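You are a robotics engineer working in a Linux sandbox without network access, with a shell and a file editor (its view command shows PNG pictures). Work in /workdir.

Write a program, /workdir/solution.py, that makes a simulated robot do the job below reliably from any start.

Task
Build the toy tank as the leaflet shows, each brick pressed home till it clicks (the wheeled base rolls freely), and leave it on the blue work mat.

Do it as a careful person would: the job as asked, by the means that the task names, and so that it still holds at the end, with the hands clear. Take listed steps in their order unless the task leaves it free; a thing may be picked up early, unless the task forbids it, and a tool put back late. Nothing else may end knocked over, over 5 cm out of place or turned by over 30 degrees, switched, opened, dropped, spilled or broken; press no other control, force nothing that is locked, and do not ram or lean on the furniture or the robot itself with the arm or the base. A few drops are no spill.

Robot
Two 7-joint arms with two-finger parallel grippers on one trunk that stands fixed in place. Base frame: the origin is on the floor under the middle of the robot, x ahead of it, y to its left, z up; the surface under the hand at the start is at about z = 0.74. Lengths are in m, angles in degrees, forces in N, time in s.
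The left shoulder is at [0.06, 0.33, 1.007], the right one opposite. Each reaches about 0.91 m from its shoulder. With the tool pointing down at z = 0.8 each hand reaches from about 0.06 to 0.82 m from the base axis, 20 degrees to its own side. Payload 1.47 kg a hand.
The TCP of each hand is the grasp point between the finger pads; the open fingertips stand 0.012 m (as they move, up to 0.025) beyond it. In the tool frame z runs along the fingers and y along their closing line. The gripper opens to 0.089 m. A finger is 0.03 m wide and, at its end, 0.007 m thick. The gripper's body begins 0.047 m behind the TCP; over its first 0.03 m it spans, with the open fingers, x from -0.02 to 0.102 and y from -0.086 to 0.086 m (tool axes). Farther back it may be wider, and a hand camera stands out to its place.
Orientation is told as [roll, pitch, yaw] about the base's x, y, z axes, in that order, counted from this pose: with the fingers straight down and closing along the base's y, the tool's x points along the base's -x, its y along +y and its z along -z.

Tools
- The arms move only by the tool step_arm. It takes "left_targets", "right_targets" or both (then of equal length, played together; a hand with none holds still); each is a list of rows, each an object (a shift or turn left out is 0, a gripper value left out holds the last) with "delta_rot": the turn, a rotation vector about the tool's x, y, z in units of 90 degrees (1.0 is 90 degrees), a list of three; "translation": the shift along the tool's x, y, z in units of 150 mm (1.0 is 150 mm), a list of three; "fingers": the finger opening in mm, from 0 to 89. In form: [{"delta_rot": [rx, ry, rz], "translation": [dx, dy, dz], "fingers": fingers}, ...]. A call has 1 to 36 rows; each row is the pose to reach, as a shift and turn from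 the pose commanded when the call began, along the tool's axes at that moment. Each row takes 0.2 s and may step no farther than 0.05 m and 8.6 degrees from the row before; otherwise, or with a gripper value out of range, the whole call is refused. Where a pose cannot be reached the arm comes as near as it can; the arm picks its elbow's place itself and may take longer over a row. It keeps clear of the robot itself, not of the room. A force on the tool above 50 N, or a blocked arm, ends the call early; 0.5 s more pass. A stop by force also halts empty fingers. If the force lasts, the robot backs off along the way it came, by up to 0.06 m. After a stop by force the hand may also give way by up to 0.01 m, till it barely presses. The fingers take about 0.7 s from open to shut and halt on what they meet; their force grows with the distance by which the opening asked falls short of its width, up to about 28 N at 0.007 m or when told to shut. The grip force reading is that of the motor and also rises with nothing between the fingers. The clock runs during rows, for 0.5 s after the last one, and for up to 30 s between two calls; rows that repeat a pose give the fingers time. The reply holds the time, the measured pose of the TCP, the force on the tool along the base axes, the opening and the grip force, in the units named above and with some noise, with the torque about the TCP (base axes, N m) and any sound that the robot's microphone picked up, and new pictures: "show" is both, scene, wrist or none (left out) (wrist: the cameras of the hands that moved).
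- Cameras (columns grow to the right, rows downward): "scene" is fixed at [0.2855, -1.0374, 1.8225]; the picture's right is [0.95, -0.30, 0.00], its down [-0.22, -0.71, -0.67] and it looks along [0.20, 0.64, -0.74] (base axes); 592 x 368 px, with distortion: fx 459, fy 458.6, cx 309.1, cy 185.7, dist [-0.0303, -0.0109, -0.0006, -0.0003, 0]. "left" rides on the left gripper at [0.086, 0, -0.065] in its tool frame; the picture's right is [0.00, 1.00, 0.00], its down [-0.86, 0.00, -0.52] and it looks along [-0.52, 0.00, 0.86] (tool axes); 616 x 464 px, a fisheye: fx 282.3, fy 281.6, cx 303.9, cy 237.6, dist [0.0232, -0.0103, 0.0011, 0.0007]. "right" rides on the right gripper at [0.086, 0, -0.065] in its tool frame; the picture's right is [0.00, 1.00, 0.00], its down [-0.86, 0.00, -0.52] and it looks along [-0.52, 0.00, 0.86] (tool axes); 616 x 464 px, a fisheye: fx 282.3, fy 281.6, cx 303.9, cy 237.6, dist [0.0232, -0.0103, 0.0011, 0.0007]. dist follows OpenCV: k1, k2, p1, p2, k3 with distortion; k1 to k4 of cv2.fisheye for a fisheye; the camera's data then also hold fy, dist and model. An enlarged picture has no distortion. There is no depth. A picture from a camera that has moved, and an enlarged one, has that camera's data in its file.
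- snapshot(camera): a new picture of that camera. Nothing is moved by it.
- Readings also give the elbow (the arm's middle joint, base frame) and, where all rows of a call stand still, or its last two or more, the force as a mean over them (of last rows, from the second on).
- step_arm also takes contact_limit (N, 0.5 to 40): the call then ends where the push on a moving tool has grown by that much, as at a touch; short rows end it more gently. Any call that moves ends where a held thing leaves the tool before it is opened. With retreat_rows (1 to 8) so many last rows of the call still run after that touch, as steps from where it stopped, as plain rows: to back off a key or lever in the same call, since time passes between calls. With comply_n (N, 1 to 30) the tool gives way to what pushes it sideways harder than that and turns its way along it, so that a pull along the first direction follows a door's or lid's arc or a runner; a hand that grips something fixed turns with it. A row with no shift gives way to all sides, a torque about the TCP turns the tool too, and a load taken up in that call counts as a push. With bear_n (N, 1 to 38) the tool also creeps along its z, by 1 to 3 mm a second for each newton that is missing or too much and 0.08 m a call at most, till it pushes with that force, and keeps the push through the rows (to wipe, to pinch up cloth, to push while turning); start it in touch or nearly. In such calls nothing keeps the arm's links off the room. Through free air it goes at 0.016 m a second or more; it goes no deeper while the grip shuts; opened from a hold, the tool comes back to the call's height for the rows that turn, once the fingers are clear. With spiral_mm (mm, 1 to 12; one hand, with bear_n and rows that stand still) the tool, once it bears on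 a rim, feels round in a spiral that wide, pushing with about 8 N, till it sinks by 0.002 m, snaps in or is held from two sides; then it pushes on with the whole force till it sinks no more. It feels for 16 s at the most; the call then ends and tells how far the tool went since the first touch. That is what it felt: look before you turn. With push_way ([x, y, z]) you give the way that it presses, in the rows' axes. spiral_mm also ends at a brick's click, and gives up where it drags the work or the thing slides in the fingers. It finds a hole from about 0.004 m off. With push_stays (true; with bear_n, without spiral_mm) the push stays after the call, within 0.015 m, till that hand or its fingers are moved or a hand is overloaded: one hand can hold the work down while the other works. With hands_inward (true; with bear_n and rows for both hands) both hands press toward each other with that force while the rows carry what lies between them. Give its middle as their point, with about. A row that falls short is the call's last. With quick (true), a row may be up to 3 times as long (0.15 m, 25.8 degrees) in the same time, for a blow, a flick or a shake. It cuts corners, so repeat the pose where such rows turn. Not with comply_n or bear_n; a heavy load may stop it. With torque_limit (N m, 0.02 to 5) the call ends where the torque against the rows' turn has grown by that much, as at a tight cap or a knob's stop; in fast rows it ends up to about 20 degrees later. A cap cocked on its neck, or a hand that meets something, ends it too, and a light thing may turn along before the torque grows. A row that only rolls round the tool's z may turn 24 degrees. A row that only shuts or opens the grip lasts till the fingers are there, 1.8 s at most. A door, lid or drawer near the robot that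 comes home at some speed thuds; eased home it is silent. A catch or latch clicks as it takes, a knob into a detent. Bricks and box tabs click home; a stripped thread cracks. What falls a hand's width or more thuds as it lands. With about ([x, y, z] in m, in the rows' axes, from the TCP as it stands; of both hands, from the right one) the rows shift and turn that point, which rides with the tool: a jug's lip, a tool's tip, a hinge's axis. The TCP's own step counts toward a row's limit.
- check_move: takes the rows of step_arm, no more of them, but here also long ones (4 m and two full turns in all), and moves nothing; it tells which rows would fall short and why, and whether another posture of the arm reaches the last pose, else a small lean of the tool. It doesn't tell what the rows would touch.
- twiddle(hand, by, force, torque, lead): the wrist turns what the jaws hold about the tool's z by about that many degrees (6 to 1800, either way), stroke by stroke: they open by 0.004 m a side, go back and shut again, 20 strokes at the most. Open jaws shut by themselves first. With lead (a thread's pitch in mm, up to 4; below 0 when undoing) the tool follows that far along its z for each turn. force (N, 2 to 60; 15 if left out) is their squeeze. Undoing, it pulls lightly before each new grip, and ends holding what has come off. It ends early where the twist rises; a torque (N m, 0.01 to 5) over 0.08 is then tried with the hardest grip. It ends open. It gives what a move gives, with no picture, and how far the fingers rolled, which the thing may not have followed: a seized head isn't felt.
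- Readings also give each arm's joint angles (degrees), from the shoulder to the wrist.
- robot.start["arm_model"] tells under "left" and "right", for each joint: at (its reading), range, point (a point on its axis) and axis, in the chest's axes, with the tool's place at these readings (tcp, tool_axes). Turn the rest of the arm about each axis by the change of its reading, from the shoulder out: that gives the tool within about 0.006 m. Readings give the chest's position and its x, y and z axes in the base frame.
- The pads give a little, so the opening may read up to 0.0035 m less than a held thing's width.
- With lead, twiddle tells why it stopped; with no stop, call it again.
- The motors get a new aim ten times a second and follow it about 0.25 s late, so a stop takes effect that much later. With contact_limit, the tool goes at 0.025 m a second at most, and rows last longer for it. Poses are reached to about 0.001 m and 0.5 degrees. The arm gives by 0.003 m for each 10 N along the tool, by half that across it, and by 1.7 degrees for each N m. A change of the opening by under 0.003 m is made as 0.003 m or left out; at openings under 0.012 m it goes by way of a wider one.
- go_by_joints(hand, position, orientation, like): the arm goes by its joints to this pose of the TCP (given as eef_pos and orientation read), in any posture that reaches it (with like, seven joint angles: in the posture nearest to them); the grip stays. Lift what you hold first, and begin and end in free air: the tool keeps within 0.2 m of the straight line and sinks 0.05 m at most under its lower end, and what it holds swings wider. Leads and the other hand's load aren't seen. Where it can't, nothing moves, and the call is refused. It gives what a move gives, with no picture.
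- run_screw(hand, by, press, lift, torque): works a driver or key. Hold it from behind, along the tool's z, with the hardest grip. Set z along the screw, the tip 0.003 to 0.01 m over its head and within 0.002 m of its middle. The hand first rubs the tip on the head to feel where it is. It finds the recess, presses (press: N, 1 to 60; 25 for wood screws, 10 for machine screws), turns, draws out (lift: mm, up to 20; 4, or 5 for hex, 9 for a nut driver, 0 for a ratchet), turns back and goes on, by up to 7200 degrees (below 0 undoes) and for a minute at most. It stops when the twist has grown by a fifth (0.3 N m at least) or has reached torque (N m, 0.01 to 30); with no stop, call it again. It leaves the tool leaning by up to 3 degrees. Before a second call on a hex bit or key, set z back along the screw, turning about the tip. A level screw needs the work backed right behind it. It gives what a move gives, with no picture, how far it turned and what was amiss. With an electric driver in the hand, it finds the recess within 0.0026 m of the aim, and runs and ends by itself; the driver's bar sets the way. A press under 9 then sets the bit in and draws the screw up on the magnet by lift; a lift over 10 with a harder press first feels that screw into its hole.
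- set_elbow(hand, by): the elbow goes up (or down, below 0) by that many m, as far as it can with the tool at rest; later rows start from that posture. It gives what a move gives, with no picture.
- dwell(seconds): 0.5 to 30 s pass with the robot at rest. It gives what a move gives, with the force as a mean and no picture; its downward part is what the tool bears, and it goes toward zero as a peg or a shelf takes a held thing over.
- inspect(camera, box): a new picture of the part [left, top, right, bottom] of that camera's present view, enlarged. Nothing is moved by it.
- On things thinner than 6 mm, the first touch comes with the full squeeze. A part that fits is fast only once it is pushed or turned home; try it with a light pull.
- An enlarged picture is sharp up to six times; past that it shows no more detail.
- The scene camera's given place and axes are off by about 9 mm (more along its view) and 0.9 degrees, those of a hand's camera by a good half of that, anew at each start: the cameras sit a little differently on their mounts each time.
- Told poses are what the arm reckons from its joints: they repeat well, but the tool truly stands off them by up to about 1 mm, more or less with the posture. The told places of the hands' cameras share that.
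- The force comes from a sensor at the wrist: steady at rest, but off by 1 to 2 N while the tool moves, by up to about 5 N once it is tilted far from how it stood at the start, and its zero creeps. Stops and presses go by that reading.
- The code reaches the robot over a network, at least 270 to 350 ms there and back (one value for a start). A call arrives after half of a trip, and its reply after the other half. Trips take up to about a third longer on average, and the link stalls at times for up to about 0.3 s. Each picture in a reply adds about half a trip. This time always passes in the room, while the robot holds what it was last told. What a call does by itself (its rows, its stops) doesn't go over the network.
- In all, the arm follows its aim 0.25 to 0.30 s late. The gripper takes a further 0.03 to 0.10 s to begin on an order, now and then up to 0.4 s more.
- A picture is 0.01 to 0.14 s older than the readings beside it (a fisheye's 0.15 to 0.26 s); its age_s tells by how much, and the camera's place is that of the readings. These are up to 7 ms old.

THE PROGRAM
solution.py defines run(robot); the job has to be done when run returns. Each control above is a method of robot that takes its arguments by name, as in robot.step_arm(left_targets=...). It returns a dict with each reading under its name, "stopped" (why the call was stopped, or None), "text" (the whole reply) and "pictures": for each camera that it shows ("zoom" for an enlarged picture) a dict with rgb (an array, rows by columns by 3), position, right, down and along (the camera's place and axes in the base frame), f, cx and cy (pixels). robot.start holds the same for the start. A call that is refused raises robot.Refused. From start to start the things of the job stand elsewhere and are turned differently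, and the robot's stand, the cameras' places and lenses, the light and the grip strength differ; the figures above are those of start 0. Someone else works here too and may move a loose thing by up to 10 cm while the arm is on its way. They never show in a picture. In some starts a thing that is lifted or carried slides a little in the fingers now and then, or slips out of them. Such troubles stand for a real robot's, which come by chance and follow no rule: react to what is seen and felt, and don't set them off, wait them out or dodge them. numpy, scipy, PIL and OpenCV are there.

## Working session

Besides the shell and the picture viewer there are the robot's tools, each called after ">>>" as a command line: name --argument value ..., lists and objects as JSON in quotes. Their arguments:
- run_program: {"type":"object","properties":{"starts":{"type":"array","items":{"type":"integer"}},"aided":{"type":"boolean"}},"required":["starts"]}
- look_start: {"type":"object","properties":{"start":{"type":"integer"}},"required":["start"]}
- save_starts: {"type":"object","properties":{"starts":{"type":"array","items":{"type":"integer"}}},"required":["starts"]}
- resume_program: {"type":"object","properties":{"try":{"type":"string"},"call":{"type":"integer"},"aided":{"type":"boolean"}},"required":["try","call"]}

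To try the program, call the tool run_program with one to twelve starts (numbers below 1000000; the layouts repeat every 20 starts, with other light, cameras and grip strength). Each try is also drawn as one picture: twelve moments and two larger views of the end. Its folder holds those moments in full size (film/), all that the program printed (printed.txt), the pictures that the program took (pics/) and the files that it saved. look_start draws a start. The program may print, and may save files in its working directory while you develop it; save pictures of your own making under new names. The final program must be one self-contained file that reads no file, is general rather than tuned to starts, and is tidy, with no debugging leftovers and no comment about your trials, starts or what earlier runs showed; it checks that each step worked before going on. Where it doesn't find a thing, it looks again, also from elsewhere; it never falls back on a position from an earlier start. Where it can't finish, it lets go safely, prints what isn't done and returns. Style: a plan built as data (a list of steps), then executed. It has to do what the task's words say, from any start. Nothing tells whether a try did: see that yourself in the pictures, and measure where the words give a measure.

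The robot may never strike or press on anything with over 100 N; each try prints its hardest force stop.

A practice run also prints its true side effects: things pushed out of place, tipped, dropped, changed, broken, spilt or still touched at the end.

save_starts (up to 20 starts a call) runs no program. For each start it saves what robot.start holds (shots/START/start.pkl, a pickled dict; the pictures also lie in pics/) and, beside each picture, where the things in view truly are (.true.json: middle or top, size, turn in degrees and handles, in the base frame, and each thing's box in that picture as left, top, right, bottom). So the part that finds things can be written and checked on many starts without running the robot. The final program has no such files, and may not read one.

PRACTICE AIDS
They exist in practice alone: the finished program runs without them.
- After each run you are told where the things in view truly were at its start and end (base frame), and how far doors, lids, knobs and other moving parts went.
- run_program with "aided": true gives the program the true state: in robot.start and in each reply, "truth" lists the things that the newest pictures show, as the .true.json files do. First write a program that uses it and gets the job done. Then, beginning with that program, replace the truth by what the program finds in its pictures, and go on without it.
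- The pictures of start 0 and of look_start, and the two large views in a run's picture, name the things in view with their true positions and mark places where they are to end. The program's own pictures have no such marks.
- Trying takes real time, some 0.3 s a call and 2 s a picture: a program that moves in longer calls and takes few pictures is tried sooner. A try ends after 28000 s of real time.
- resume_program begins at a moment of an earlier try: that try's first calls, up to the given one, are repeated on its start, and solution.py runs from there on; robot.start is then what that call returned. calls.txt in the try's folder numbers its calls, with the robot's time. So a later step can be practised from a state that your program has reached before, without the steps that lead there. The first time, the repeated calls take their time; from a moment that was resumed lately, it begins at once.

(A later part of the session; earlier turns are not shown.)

View /tmp/m.png

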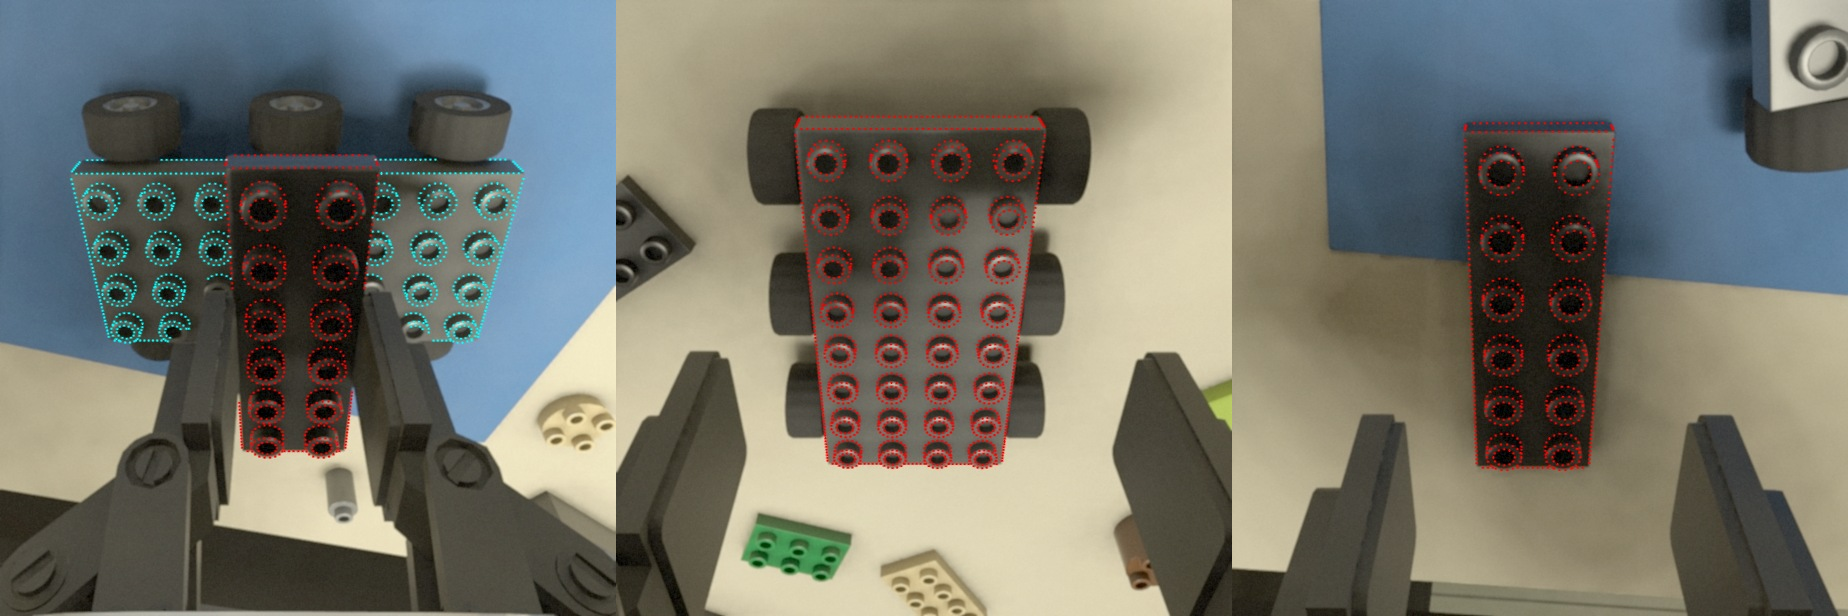

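```bash
cd /workdir && wc -l src/*.py dev/*.py && cat src/10_geometry.py src/20_plan.py
```

```text
   250 src/10_geometry.py
    87 src/20_plan.py
   255 src/30_vision.py
    74 src/35_identify.py
   287 src/40_arm.py
   129 src/50_table.py
   146 src/60_setup.py
   207 src/70_handling.py
   204 src/80_build.py
    52 dev/arm.py
    35 dev/base.py
    12 dev/build.py
    21 dev/cmp.py
    27 dev/colours.py
    54 dev/debug.py
     4 dev/ed.py
   195 dev/geo.py
    12 dev/mont.py
    13 dev/off.py
    32 dev/plan_sim.py
    12 dev/t_first.py
    15 dev/t_survey.py
  2123 total
"""Build the toy tank of the leaflet on the blue mat.

The hand cameras find the parts by fitting brick models to enlarged pictures. The left arm brings
far parts to the right arm, which works through PLAN: it lines each part up by sight, feels it onto
its studs and presses until it clicks. Lengths are in mm, angles in degrees, forces in N.
"""
from dataclasses import dataclass
from itertools import product

import cv2
import numpy as np
from numpy.linalg import inv, norm
from scipy.optimize import least_squares
from scipy.spatial import ConvexHull, cKDTree
from scipy.spatial.transform import Rotation

# ------------------------------------------------------------------------------------------ poses


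def frame(xyz=(0, 0, 0), yaw=0.0, pitch=0.0, roll=0.0):
    pose = np.eye(4)
    pose[:3, :3] = Rotation.from_euler('xyz', [roll, pitch, yaw], degrees=True).as_matrix()
    pose[:3, 3] = xyz
    return pose


def nudge(six):
    """The pose given by a shift and a rotation vector."""
    pose = np.eye(4)
    pose[:3, :3] = Rotation.from_rotvec(np.array(six[3:], float), degrees=True).as_matrix()
    pose[:3, 3] = six[:3]
    return pose


def params(pose):
    return np.r_[pose[:3, 3], Rotation.from_matrix(pose[:3, :3]).as_rotvec(degrees=True)]


def apply(pose, points):
    return np.asarray(points, float) @ pose[:3, :3].T + pose[:3, 3]


def shifted(pose, shift):
    pose = pose.copy()
    pose[:len(shift), 3] += shift
    return pose


def raised(pose, height):
    return shifted(pose, (0, 0, height))


def yaw_of(pose):
    return np.degrees(np.arctan2(pose[1, 0] - pose[0, 1], pose[0, 0] + pose[1, 1]))


def tilt_of(pose):
    return np.degrees(np.arccos(np.clip(pose[2, 2], -1, 1)))


def levelled(pose):
    return frame(pose[:3, 3], yaw_of(pose))


def wrap(angle, period=360):
    return (angle + period / 2) % period - period / 2


def grid(xs, ys):
    """All points (x, y, 0), by rows of equal x."""
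    return np.stack(np.meshgrid(xs, ys, [0.0], indexing='ij'), -1)[:, :, 0]


# ----------------------------------------------------------------------------------------- shapes

PITCH, LEVEL, PLAY = 16.0, 6.4, 0.2
STUD_HEIGHT, STUD_RADIUS, STUD_BORE = 4.25, 4.7, 2.9
DECK_HEIGHT, MAT_THICKNESS = 32.0, 2.0
CLEAR_EDGE, SHADED_EDGE = 1.0, 0.3


class Shape:
    """A solid made of prisms and cylinders, with points along its edges for fitting to pictures."""

    def __init__(self):
        self.hulls = []
        self.pieces = []
        self.corners = np.zeros((0, 3))
        self.cylinders = np.zeros((0, 5))
        self.points = np.zeros((0, 3))
        self.tangents = np.zeros((0, 3))
        self.weights = np.zeros(0)

    def _edge(self, points, tangents, weight):
        self.points = np.vstack([self.points, points])
        self.tangents = np.vstack([self.tangents, tangents])
        self.weights = np.r_[self.weights, np.broadcast_to(weight, len(points))]

    def _line(self, a, b):
        a, b = np.array(a, float), np.array(b, float)
        length = norm(b - a)
        count = max(1, int(length / 1.5))
        along = (1 + (np.arange(count) + 0.5) / count * (length - 2)) / length
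        self._edge(a + along[:, None] * (b - a), np.tile((b - a) / length, (count, 1)),
                   SHADED_EDGE if a[2] == b[2] == 0 else CLEAR_EDGE)

    def _circle(self, x, y, z, radius, weight):
        turn = np.linspace(0, 2 * np.pi, int(radius * 2.1) * 2, endpoint=False)
        cos, sin = np.cos(turn), np.sin(turn)
        points = np.c_[x + radius * cos, y + radius * sin, z + 0 * turn]
        self._edge(points, np.c_[-sin, cos, 0 * turn], weight)
        return points

    def prism(self, outline, y0, y1, edges=True):
        corners = np.array([(x, y, z) for x, z in outline for y in (y0, y1)], float)
        self.pieces.append(corners)
        self.corners = np.vstack([self.corners, corners])
        self.hulls.append(np.unique(ConvexHull(corners).equations.round(6), axis=0))
        if edges:
            for (x, z), (x_next, z_next) in zip(outline, outline[1:] + outline[:1]):
                self._line((x, y0, z), (x, y1, z))
                self._line((x, y0, z), (x_next, y0, z_next))
                self._line((x, y1, z), (x_next, y1, z_next))
        return self

    def box(self, x0, x1, y0, y1, z0, z1, edges=True):
        return self.prism([(x0, z0), (x1, z0), (x1, z1), (x0, z1)], y0, y1, edges)

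    def cylinder(self, x, y, z, radius, height):
        self.cylinders = np.vstack([self.cylinders, [x, y, z, radius, height]])
        self.pieces.append(np.vstack([self._circle(x, y, z, radius, SHADED_EDGE),
                                      self._circle(x, y, z + height, radius, CLEAR_EDGE)]))
        return self

    def studs(self, columns, rows, z, x0=0.0):
        for x, y, _ in grid(range(columns), range(rows)).reshape(-1, 3):
            x, y = x0 + (x - (columns - 1) / 2) * PITCH, (y - (rows - 1) / 2) * PITCH
            self.cylinder(x, y, z, STUD_RADIUS, STUD_HEIGHT)
            self._circle(x, y, z + STUD_HEIGHT, STUD_BORE, CLEAR_EDGE)
        return self

    def joined(self, other, pose):
        """This solid together with another, which stands upright at the given pose."""
        both = Shape()
        both.hulls = self.hulls + [hull @ inv(pose) for hull in other.hulls]
        both.pieces = self.pieces + [apply(pose, piece) for piece in other.pieces]
        both.corners = np.vstack([self.corners, apply(pose, other.corners)])
        both.cylinders = np.vstack([self.cylinders, np.c_[apply(pose, other.cylinders[:, :3]),
                                                          other.cylinders[:, 3:]]])
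        both._edge(self.points, self.tangents, self.weights)
        both._edge(apply(pose, other.points), other.tangents @ pose[:3, :3].T, other.weights)
        return both

    def outline(self):
        """Points that stand for the solid when clearances are worked out."""
        return np.vstack([self.points[::2], self.corners])

    def hides(self, points, eye):
        """Which of the points this solid hides from the eye."""
        rays = eye - points
        reach = norm(rays, axis=1)
        rays /= reach[:, None]
        hidden = np.zeros(len(points), bool)
        with np.errstate(all='ignore'):
            for hull in self.hulls:
                rate = rays @ hull[:, :3].T + 1e-9
                cross = -(points @ hull[:, :3].T + hull[:, 3] + 0.02) / rate
                enter = np.where(rate < 0, cross, 0).max(1, initial=0)
                leave = np.minimum(np.where(rate > 0, cross, np.inf).min(1), reach)
                hidden |= leave - enter > 0.25
            left = np.flatnonzero(~hidden)
            if len(self.cylinders):
                x, y, z, radius, height = self.cylinders.T.astype(np.float32)
                (px, py, pz), (rx, ry, rz) = (v[left].T[..., None].astype(np.float32) for v in (points, rays))
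                a = rx ** 2 + ry ** 2 + 1e-9
                b = (px - x) * rx + (py - y) * ry
                root = np.sqrt(b * b - a * ((px - x) ** 2 + (py - y) ** 2 - (radius - 0.02) ** 2))
                foot, top = (z + 0.02 - pz) / rz, (z + height - 0.02 - pz) / rz
                enter = np.maximum(np.maximum((-b - root) / a, np.minimum(foot, top)), 0)
                leave = np.minimum((root - b) / a, np.maximum(foot, top))
                hidden[left] = (leave - enter > 0.25).any(1)
        return hidden

    def seen_from(self, eye):
        """The edge points in sight, the cylinders' flanks among them, with tangents and weights."""
        points = [self.points]
        for x, y, z, radius, height in self.cylinders:
            away = np.hypot(eye[0] - x, eye[1] - y)
            if away > 2 * radius:
                turns = np.arctan2(eye[1] - y, eye[0] - x) + np.array([-1, 1]) * np.arccos(radius / away)
                points.append([(x + radius * np.cos(turn), y + radius * np.sin(turn), z + up)
                               for turn in turns for up in np.arange(1.3, height - 1, 1.5)])
        points = np.vstack(points)
        flanks = len(points) - len(self.points)
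        tangents = np.vstack([self.tangents, np.tile((0, 0, 1.0), (flanks, 1))])
        weights = np.r_[self.weights, np.full(flanks, CLEAR_EDGE)]
        seen = ~self.hides(points, eye)
        return points[seen], tangents[seen], weights[seen]


class MatCorner(Shape):
    """Two sides of the mat. Their upper edge shows from within, and their lower edge from without."""

    def seen_from(self, eye):
        tangents = np.repeat(np.eye(3)[:2], 100, axis=0)
        points = tangents * np.tile(np.linspace(8, 200, 100), 2)[:, None]
        points[:, 2] = MAT_THICKNESS * (tangents[:, 1::-1] @ eye[:2] > 0)
        return points, tangents, np.full(len(points), CLEAR_EDGE)


def half(studs):
    return studs * PITCH / 2 - PLAY


def brick(columns, rows, levels):
    a, b = half(columns), half(rows)
    return Shape().box(-a, a, -b, b, 0, levels * LEVEL).studs(columns, rows, levels * LEVEL)


def round_brick(columns, rows, levels):
    return Shape().cylinder(0, 0, 0, half(columns), levels * LEVEL).studs(columns, rows, levels * LEVEL)


def sloped_brick(columns, rows, levels):
    a, b, top = half(columns), half(rows), levels * LEVEL
    return Shape().prism([(-a, 0), (a, 0), (a, 4.0), (0, top), (-a, top)], -b, b).studs(1, rows, top, -PITCH / 2)


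def wheeled_base(columns, rows, levels):
    a, b, top = half(columns), half(rows), levels * LEVEL
    shape = Shape().box(-a, a, -b, b, top - 9.6, top).studs(columns, rows, top)
    for x in (-48, 0, 48):
        tyre = [(x + 14 * np.cos(turn), 14 + 14 * np.sin(turn)) for turn in np.arange(16) * np.pi / 8]
        shape.prism(tyre, -45, -33, edges=False).prism(tyre, 33, 45, edges=False)
    return shape


class Kind:
    """A kind of part. Its x runs along the tank, and its origin is the middle of its underside."""

    def __init__(self, name, colour, form, columns, rows, levels):
        self.name, self.colour, self.model = name, colour, (form, columns, rows, levels)
        self.shape = form(columns, rows, levels)
        self.half = np.array([half(columns), half(rows)])
        self.height = levels * LEVEL
        self.round = form is round_brick
        self.peg = columns == rows == 1
        self.period = 360 if form is sloped_brick else 15 if self.peg else 90 if self.round else 180
        a, b = self.half * (0.7 if self.round else 1) - 1.5
        self.footprint = grid(np.linspace(-a, a, columns + 1), np.linspace(-b, b, rows + 1)).reshape(-1, 3)


# ------------------------------------------------------------------------------------------- plan

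BASE = Kind('wheeled base', 'dark', wheeled_base, 8, 4, 5)
BLACK_PLATE = Kind('black 2x6 plate', 'dark', brick, 2, 6, 1)
GREEN_BRICK = Kind('green 2x6 brick', 'green', brick, 6, 2, 3)
GREEN_SLOPE = Kind('green slope', 'green', sloped_brick, 2, 4, 3)
YELLOW_PEG = Kind('yellow round brick', 'yellow', round_brick, 1, 1, 3)
GREY_PEG = Kind('grey round brick', 'grey', round_brick, 1, 1, 3)
BLACK_PEG = Kind('black round brick', 'black', round_brick, 1, 1, 3)
BEIGE_PLATE = Kind('beige 2x4 plate', 'beige', brick, 2, 4, 1)
LIME_SLOPE = Kind('light green slope', 'lime', sloped_brick, 2, 4, 3)
LIME_BRICK = Kind('light green 2x4 brick', 'lime', brick, 2, 4, 3)
BARREL = Kind('dark grey 1x8 brick', 'dark', brick, 8, 1, 3)
BROWN_DRUM = Kind('brown round brick', 'brown', round_brick, 2, 2, 3)
LIME_BAR = Kind('light green 1x3 brick', 'lime', brick, 3, 1, 3)
GREEN_PLATE = Kind('green 2x3 plate', 'green', brick, 3, 2, 1)
BEIGE_DISC = Kind('beige round plate', 'beige', round_brick, 2, 2, 1)


@dataclass(frozen=True)
class Step:
    panel: int                  # the leaflet's picture
    kind: Kind
    at: tuple                   # the part's middle, in studs from the tank's rear right corner
    level: int                  # plate heights over the deck
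    across: str                 # the tank's axis along which the fingers close
    offset: float = 0.0         # the fingers' middle from the part's, along the other axis
    tips: float = 6.0           # the fingertips' height over the part's underside
    floor: float = STUD_HEIGHT  # the height of what stands under the fingertips, from the same level
    side: tuple = (0, 0)        # the free side to come from, where the part goes against another
    rests: float = STUD_HEIGHT  # the height at which the part rests while it is not lined up

    @property
    def slot(self):
        """The part's pose in the tank's frame."""
        return frame(((self.at[0] - 4) * PITCH, (self.at[1] - 3) * PITCH, DECK_HEIGHT + self.level * LEVEL))


PLAN = [
    Step(2, BLACK_PLATE, (4, 3), 0, 'x', tips=3.0),
    Step(2, BLACK_PLATE, (1, 3), 0, 'x', tips=3.0),
    Step(2, BLACK_PLATE, (7, 3), 0, 'x', tips=3.0),
    Step(3, GREEN_BRICK, (3, 1), 1, 'y', offset=-6),
    Step(3, GREEN_BRICK, (3, 5), 1, 'y', offset=-6),
    Step(4, GREEN_SLOPE, (7, 3), 1, 'y', offset=2.5, side=(1, 0)),
    Step(4, YELLOW_PEG, (7.5, 0.5), 1, 'x', offset=-10, side=(0, -1)),
    Step(4, YELLOW_PEG, (7.5, 5.5), 1, 'x', offset=10, side=(0, 1)),
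    Step(5, GREY_PEG, (6.5, 2.5), 4, 'x'),
    Step(5, BEIGE_PLATE, (1, 3), 4, 'x', tips=1.5, floor=0),
    Step(6, LIME_SLOPE, (5, 3), 4, 'y', offset=-4, side=(-1, 0)),
    Step(6, LIME_BRICK, (3, 3), 4, 'y', side=(-1, 0), rests=LEVEL),
    Step(7, BROWN_DRUM, (1, 3), 5, 'y', offset=-3, side=(-1, 0)),
    Step(7, BARREL, (6, 2.5), 7, 'y', offset=-28, side=(1, 0)),
    Step(8, BLACK_PEG, (2.5, 1.5), 7, 'x', offset=-10, side=(0, -1)),
    Step(8, LIME_BAR, (3.5, 3.5), 7, 'x', offset=10, tips=12.0, floor=LEVEL + STUD_HEIGHT, side=(0, 1)),
    Step(9, GREEN_PLATE, (3.5, 3), 10, 'y', offset=7, tips=1.5, floor=0),
    Step(9, BLACK_PEG, (2.5, 1.5), 10, 'x', offset=-10, side=(0, -1)),
    Step(10, BEIGE_DISC, (4, 3), 11, 'y', offset=3, tips=1.5, floor=0),
]
KINDS = list(dict.fromkeys([BASE] + [step.kind for step in PLAN]))


class Trouble(Exception):
    """A step didn't work; it is tried again after a fresh look at the place, if one is given."""

    def __init__(self, what, place=None):
        super().__init__(what)
        self.place = place


@dataclass(eq=False)
class Thing:
    kind: Kind
    pose: np.ndarray
    shape: Shape = None

    def __post_init__(self):
        self.shape = self.shape or self.kind.shape

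    @property
    def xy(self):
        return self.pose[:2, 3]

    def outline(self):
        return apply(self.pose, self.shape.outline())
```

```bash
cd /workdir && cat src/30_vision.py
```

```text
# ----------------------------------------------------------------------------------------- vision

ON_TABLE = (9, 9, 0.5, 0.3, 0.3, 5)
FIT_RANGES = (2, 1.2, 0.7, 0.5)
GOOD_FIT = 0.6


def disc(size):
    return cv2.getStructuringElement(cv2.MORPH_ELLIPSE, (size, size))


def sample(image, pixels, method=cv2.INTER_LINEAR):
    pixels = pixels.astype(np.float32)
    return cv2.remap(image, pixels[..., 0], pixels[..., 1], method)


def gradients(rgb, blur):
    image = cv2.GaussianBlur(np.log(rgb.astype(np.float32) + 18), (0, 0), blur)
    return cv2.Sobel(image, cv2.CV_32F, 1, 0) / 8, cv2.Sobel(image, cv2.CV_32F, 0, 1) / 8


class Closeup:
    """An enlarged picture of a hand camera. Blockers are (pose, shape) pairs that may hide edges."""

    def __init__(self, picture, hand, camera, fingers):
        self.rgb, self.focal = picture['rgb'], picture['f']
        self.centre = np.array([picture['cx'], picture['cy']])
        self.hand, self.camera, self.fingers = hand, camera, fingers
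        self.smooth = cv2.GaussianBlur(self.rgb.astype(np.float32), (0, 0), 1.0)
        self.tensor = None

    def pixels(self, points):
        """Projects points given in the camera's frame."""
        return self.centre + self.focal * points[..., :2] / points[..., 2:]

    def project(self, pose, points):
        return self.pixels(apply(inv(self.camera) @ pose, points))

    def scale(self, pose):
        """Pixels per mm at this place."""
        return self.focal / apply(inv(self.camera), pose[:3, 3])[2]

    def edges(self, pose, shape, blockers=()):
        """The edge points in sight, with their pixels, normals and weights."""
        eye = self.camera[:3, 3]
        points, tangents, weights = shape.seen_from(apply(inv(pose), eye))
        pixels = self.project(pose, points)
        along = self.project(pose, points + 0.1 * tangents) - pixels
        length = norm(along, axis=1)
        seen = (pixels > 6).all(1) & (pixels < np.array(self.rgb.shape[1::-1]) - 7).all(1) & (length > 1e-3)
        for place, blocker in [(self.hand, self.fingers), *blockers]:
            seen[seen] = ~blocker.hides(apply(inv(place) @ pose, points[seen]), apply(inv(place), eye))
        normals = np.c_[-along[seen, 1], along[seen, 0]] / length[seen, None]
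        return points[seen], pixels[seen], normals, weights[seen]

    def match(self, pixels, normals, reach):
        """How far along its normal each point's nearest clear edge lies, and how sure that is."""
        steps = np.arange(-reach - 2, reach + 3)
        line = pixels[:, None] + steps[None, :, None] * normals[:, None]
        across = np.c_[normals[:, 1], -normals[:, 0]][:, None]
        profile = np.mean([sample(self.smooth, line + side * across) for side in (-1.5, 0, 1.5)], 0)
        slope = norm(profile[:, 2:] - profile[:, :-2], axis=2) / 2
        inner, steps = slope[:, 1:-1], steps[2:-2]
        peaks = (inner >= slope[:, :-2]) & (inner > slope[:, 2:])
        merit = peaks * np.sqrt(inner) * np.exp(-0.5 * (steps / (0.7 * reach)) ** 2)
        rows, best = np.arange(len(pixels)), merit.argmax(1)
        before, peak, after = (slope[rows, best + i] for i in range(3))
        offsets = steps[best] + np.clip((before - after) / np.minimum(2 * (before - 2 * peak + after), -1e-6), -1, 1)
        sure = np.clip((peak - 0.8) / (1.5 + 0.03 * profile.mean((1, 2))), 0, 1)
        return offsets, sure * peaks.any(1)

    def support(self, pose, shape, shifts, blockers=()):
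        """How well the picture bears out the shape at each shift (0 to 1), and how much of it shows."""
        if self.tensor is None:
            scale = self.scale(pose)
            gx, gy = (g * scale for g in gradients(self.rgb, max(1.0, 0.45 * scale)))
            self.tensor = np.dstack([(gx * gx).sum(2), 2 * (gx * gy).sum(2), (gy * gy).sum(2)])
        points, _, normals, weights = self.edges(pose, shape, blockers)
        if len(points) < 10:
            return np.zeros(len(shifts)), 0.0
        some = np.random.RandomState(0).permutation(len(points))[:300]
        near = apply(inv(self.camera) @ pose, points[some]).astype(np.float32)
        moves = (shifts @ self.camera[:3, :3]).astype(np.float32)
        nx, ny = normals[some].T.astype(np.float32)
        tensor = sample(self.tensor, self.pixels(near[None] + moves[:, None]), cv2.INTER_NEAREST)
        edge = np.sqrt(np.maximum((tensor * np.c_[nx * nx, nx * ny, ny * ny]).sum(2), 0))
        return (edge / (edge + 0.3)) @ weights[some] / weights[some].sum(), weights.sum()

    def search(self, poses, shape, shifts, blockers=()):
        """The best of these poses and shifts."""
        scores = np.array([self.support(pose, shape, shifts, blockers)[0] for pose in poses])
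        pose, shift = np.unravel_index(scores.argmax(), scores.shape)
        return shifted(poses[pose], shifts[shift])

    def refine(self, pose, shape, prior=ON_TABLE, blockers=()):
        """The pose nearby that fits best, and the share of its edges that were found."""
        camera = self.camera
        change, share = adjust([(self, shape, blockers, lambda x: (camera, pose @ nudge(x)))], prior)
        return pose @ nudge(change), share

    def locate(self, pose, shape, span, turns=(0,), prior=ON_TABLE, blockers=()):
        """Fits a shape that lies within span of the pose, turned by about one of the turns."""
        steps = np.arange(-span, span + 0.01, 1.0)
        poses = [pose @ frame(yaw=turn) for turn in turns]
        pose = self.search(poses, shape, grid(steps, steps).reshape(-1, 3), blockers)
        return self.refine(pose, shape, prior, blockers)

    def silhouette(self, pose, shape):
        mask = np.zeros(self.rgb.shape[:2], np.uint8)
        for piece in shape.pieces:
            cv2.fillConvexPoly(mask, cv2.convexHull(self.project(pose, piece).round().astype(np.int32)), 1)
        return mask

    def headings(self, middle, radius):
        """The two directions on the table, modulo a right angle, that most edges follow."""
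        steps = np.arange(-radius, radius, 0.4)
        pixels = self.project(frame(middle), grid(steps, steps))
        inside = cv2.erode(sample(np.ones(self.rgb.shape[:2], np.uint8), pixels), disc(13))
        gy, gx = gradients(sample(self.rgb, pixels), 1.5)
        doubled = (gx * gx - gy * gy).sum(2) + 2j * (gx * gy).sum(2)
        strength = np.abs(doubled) ** 0.5 * inside
        votes = np.bincount((np.degrees(np.angle(doubled)) / 2).round().astype(int).ravel() % 90,
                            (strength ** 2 / (strength ** 2 + 0.05 ** 2)).ravel(), 90)
        votes = sum(np.roll(votes, i) * (3 - abs(i)) for i in range(-2, 3))
        first = votes.argmax()
        return first, np.where(np.abs(wrap(np.arange(90) - first, 90)) > 5, votes, 0).argmax()


def adjust(sights, prior, ranges=FIT_RANGES):
    """Fits unknowns x, 0 within about prior, to the edges in some close-ups.

    Each sight is (close-up, shape, blockers, x -> (camera's pose, shape's pose)).
    Returns x and the share of the edges that were found where they belong.
    """
    prior = np.array(prior, float)
    x = np.zeros(len(prior))
    for reach in ranges:
        matches, sure, spread, total = [], [], [], 0.0
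        for view, shape, blockers, poses in sights:
            view.camera, pose = poses(x)
            points, pixels, normals, weights = view.edges(pose, shape, blockers)
            if len(points) < 10:
                return x, 0.0
            steps = max(2, round(reach * view.scale(pose)))
            offsets, found = view.match(pixels, normals, steps)
            matches.append((view, poses, points, normals, (pixels * normals).sum(1) + offsets))
            sure.append(found * weights)
            spread.append(np.full(len(points), max(0.8, 0.35 * steps)))
            total += weights.sum()
        sure, spread = np.concatenate(sure), np.concatenate(spread)
        misses = edge_misses(matches, x)
        slopes = np.stack([(edge_misses(matches, x + 0.01 * unit) - misses) / 0.01 for unit in np.eye(len(x))], 1)
        step = np.zeros(len(x))
        for _ in range(6):
            trust = 0.1 * sure / (1 + ((misses + slopes @ step) / spread) ** 2) ** 2
            step = -np.linalg.solve(slopes.T @ (trust[:, None] * slopes) + np.diag(prior ** -2),
                                    slopes.T @ (trust * misses) + x / prior ** 2)
        x = x + step
    return x, sure[np.abs(edge_misses(matches, x)) < 1.5].sum() / total


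def edge_misses(matches, x):
    misses = []
    for view, poses, points, normals, targets in matches:
        camera, pose = poses(x)
        misses.append((view.pixels(apply(inv(camera) @ pose, points)) * normals).sum(1) - targets)
    return np.concatenate(misses)


def fisheye(lens, points):
    """Pixels of a hand camera's plain picture for points in its frame."""
    off_axis = np.hypot(points[..., 0], points[..., 1]) + 1e-9
    angle = np.arctan2(off_axis, points[..., 2])
    angle = angle * (1 + sum(k * angle ** (2 * i + 2) for i, k in enumerate(lens['dist'])))
    return (lens['cx'], lens['cy']) + (lens['f'], lens['fy']) * points[..., :2] * (angle / off_axis)[..., None]


class WideView(Closeup):
    """A hand camera's plain picture, without the rows that the gripper fills."""

    def __init__(self, picture, hand, camera, fingers):
        super().__init__({**picture, 'rgb': picture['rgb'][:int(picture['cy'] + 0.2 * picture['f'])]}, hand, camera, fingers)
        self.lens = picture

    def pixels(self, points):
        return fisheye(self.lens, points)


class Overview:
    """A hand camera's plain picture as a map of the table: what is bare top, mat, or something else."""

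    CELL = 1.5

    def __init__(self, picture, camera, table_height):
        rgb = picture['rgb']
        self.eye = camera[:3, 3]
        steps = np.arange(-480, 480, self.CELL)
        self.points = grid(steps, steps) + (*self.eye[:2], table_height)
        pixels = fisheye(picture, apply(inv(camera), self.points))
        in_front = (norm(pixels - (picture['cx'], picture['cy']), axis=2) < 0.98 * picture['f']) & (pixels[..., 1] > 2)
        self.seen = in_front & (pixels[..., 1] < picture['cy'] + 0.2 * picture['f'])
        gx, gy = gradients(rgb, 1.0)
        rough = np.sqrt((gx * gx + gy * gy).mean(2))
        self.rough = sample(rough, pixels)
        limit = max(0.014, 3.5 * np.median(self.rough[self.seen]))
        smooth = cv2.morphologyEx((rough < limit).astype(np.uint8), cv2.MORPH_OPEN, disc(3))
        smooth = sample(smooth, pixels, cv2.INTER_NEAREST) * self.seen
        _, labels, stats, _ = cv2.connectedComponentsWithStats(smooth, connectivity=4)
        self.colours = sample(rgb, pixels).astype(float) + 1
        self.mat, self.top, self.white = np.zeros_like(self.seen), np.zeros_like(self.seen), None
        near = norm(self.points[..., :2] - self.eye[:2], axis=2) < 260
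        regions = [labels == i for i in np.flatnonzero(stats[:, 4] * self.CELL ** 2 > 2000) if i]
        regions = [(region, np.median(self.colours[region], 0)) for region in regions]
        for region, colour in sorted(regions, key=lambda item: -(item[0] & near).sum() * item[1].mean()):
            if colour[2] > 1.45 * colour[0]:
                self.mat |= region
            elif self.white is None:
                self.top, self.white = region, colour
            elif self.joins_top(region, colour):
                self.top |= region
        self.covered = cv2.morphologyEx((~self.top & ~self.mat).astype(np.uint8), cv2.MORPH_OPEN, disc(9)) > 0
        well_seen = self.seen & (norm(self.points[..., :2] - self.eye[:2], axis=2) < 370)
        self.inside = cv2.distanceTransform(well_seen.astype(np.uint8), cv2.DIST_L2, 5) * self.CELL

    def joins_top(self, region, colour):
        """Whether this smooth region is more of the table's top, cut off by the mat or by parts."""
        ratio = np.log(colour / self.white)
        return np.ptp(ratio) < 0.12 and ratio.mean() > -0.45 and (region & self.hull()).sum() > 0.3 * region.sum()

    def hull(self):
        mask = (self.top | self.mat).astype(np.uint8)
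        if mask.any():
            cv2.fillConvexPoly(mask, cv2.convexHull(cv2.findNonZero(mask)), 1)
        return mask > 0

    def cells(self, points):
        return ((points[..., 1::-1] - self.points[0, 0, 1::-1]) / self.CELL)

    def shows_whole(self, thing):
        inside = self.inside[self.shadow(thing.outline()) > 0]
        return inside.size > 0 and inside.min() > 14

    def solid(self, blob):
        """Whether a patch has sharper edges than a shadow."""
        return np.percentile(self.rough[cv2.erode(blob.astype(np.uint8), disc(5)) > 0], 70) > 0.03

    def shadow(self, points):
        """The map cells that a convex solid through these points hides."""
        drop = (self.eye[2] - self.points[0, 0, 2]) / np.maximum(self.eye[2] - points[:, 2:], 20)
        mask = np.zeros(self.seen.shape, np.uint8)
        cells = self.cells(self.eye + (points - self.eye) * drop)
        cv2.fillConvexPoly(mask, cv2.convexHull(cells.round().astype(np.int32)), 1)
        return mask
```

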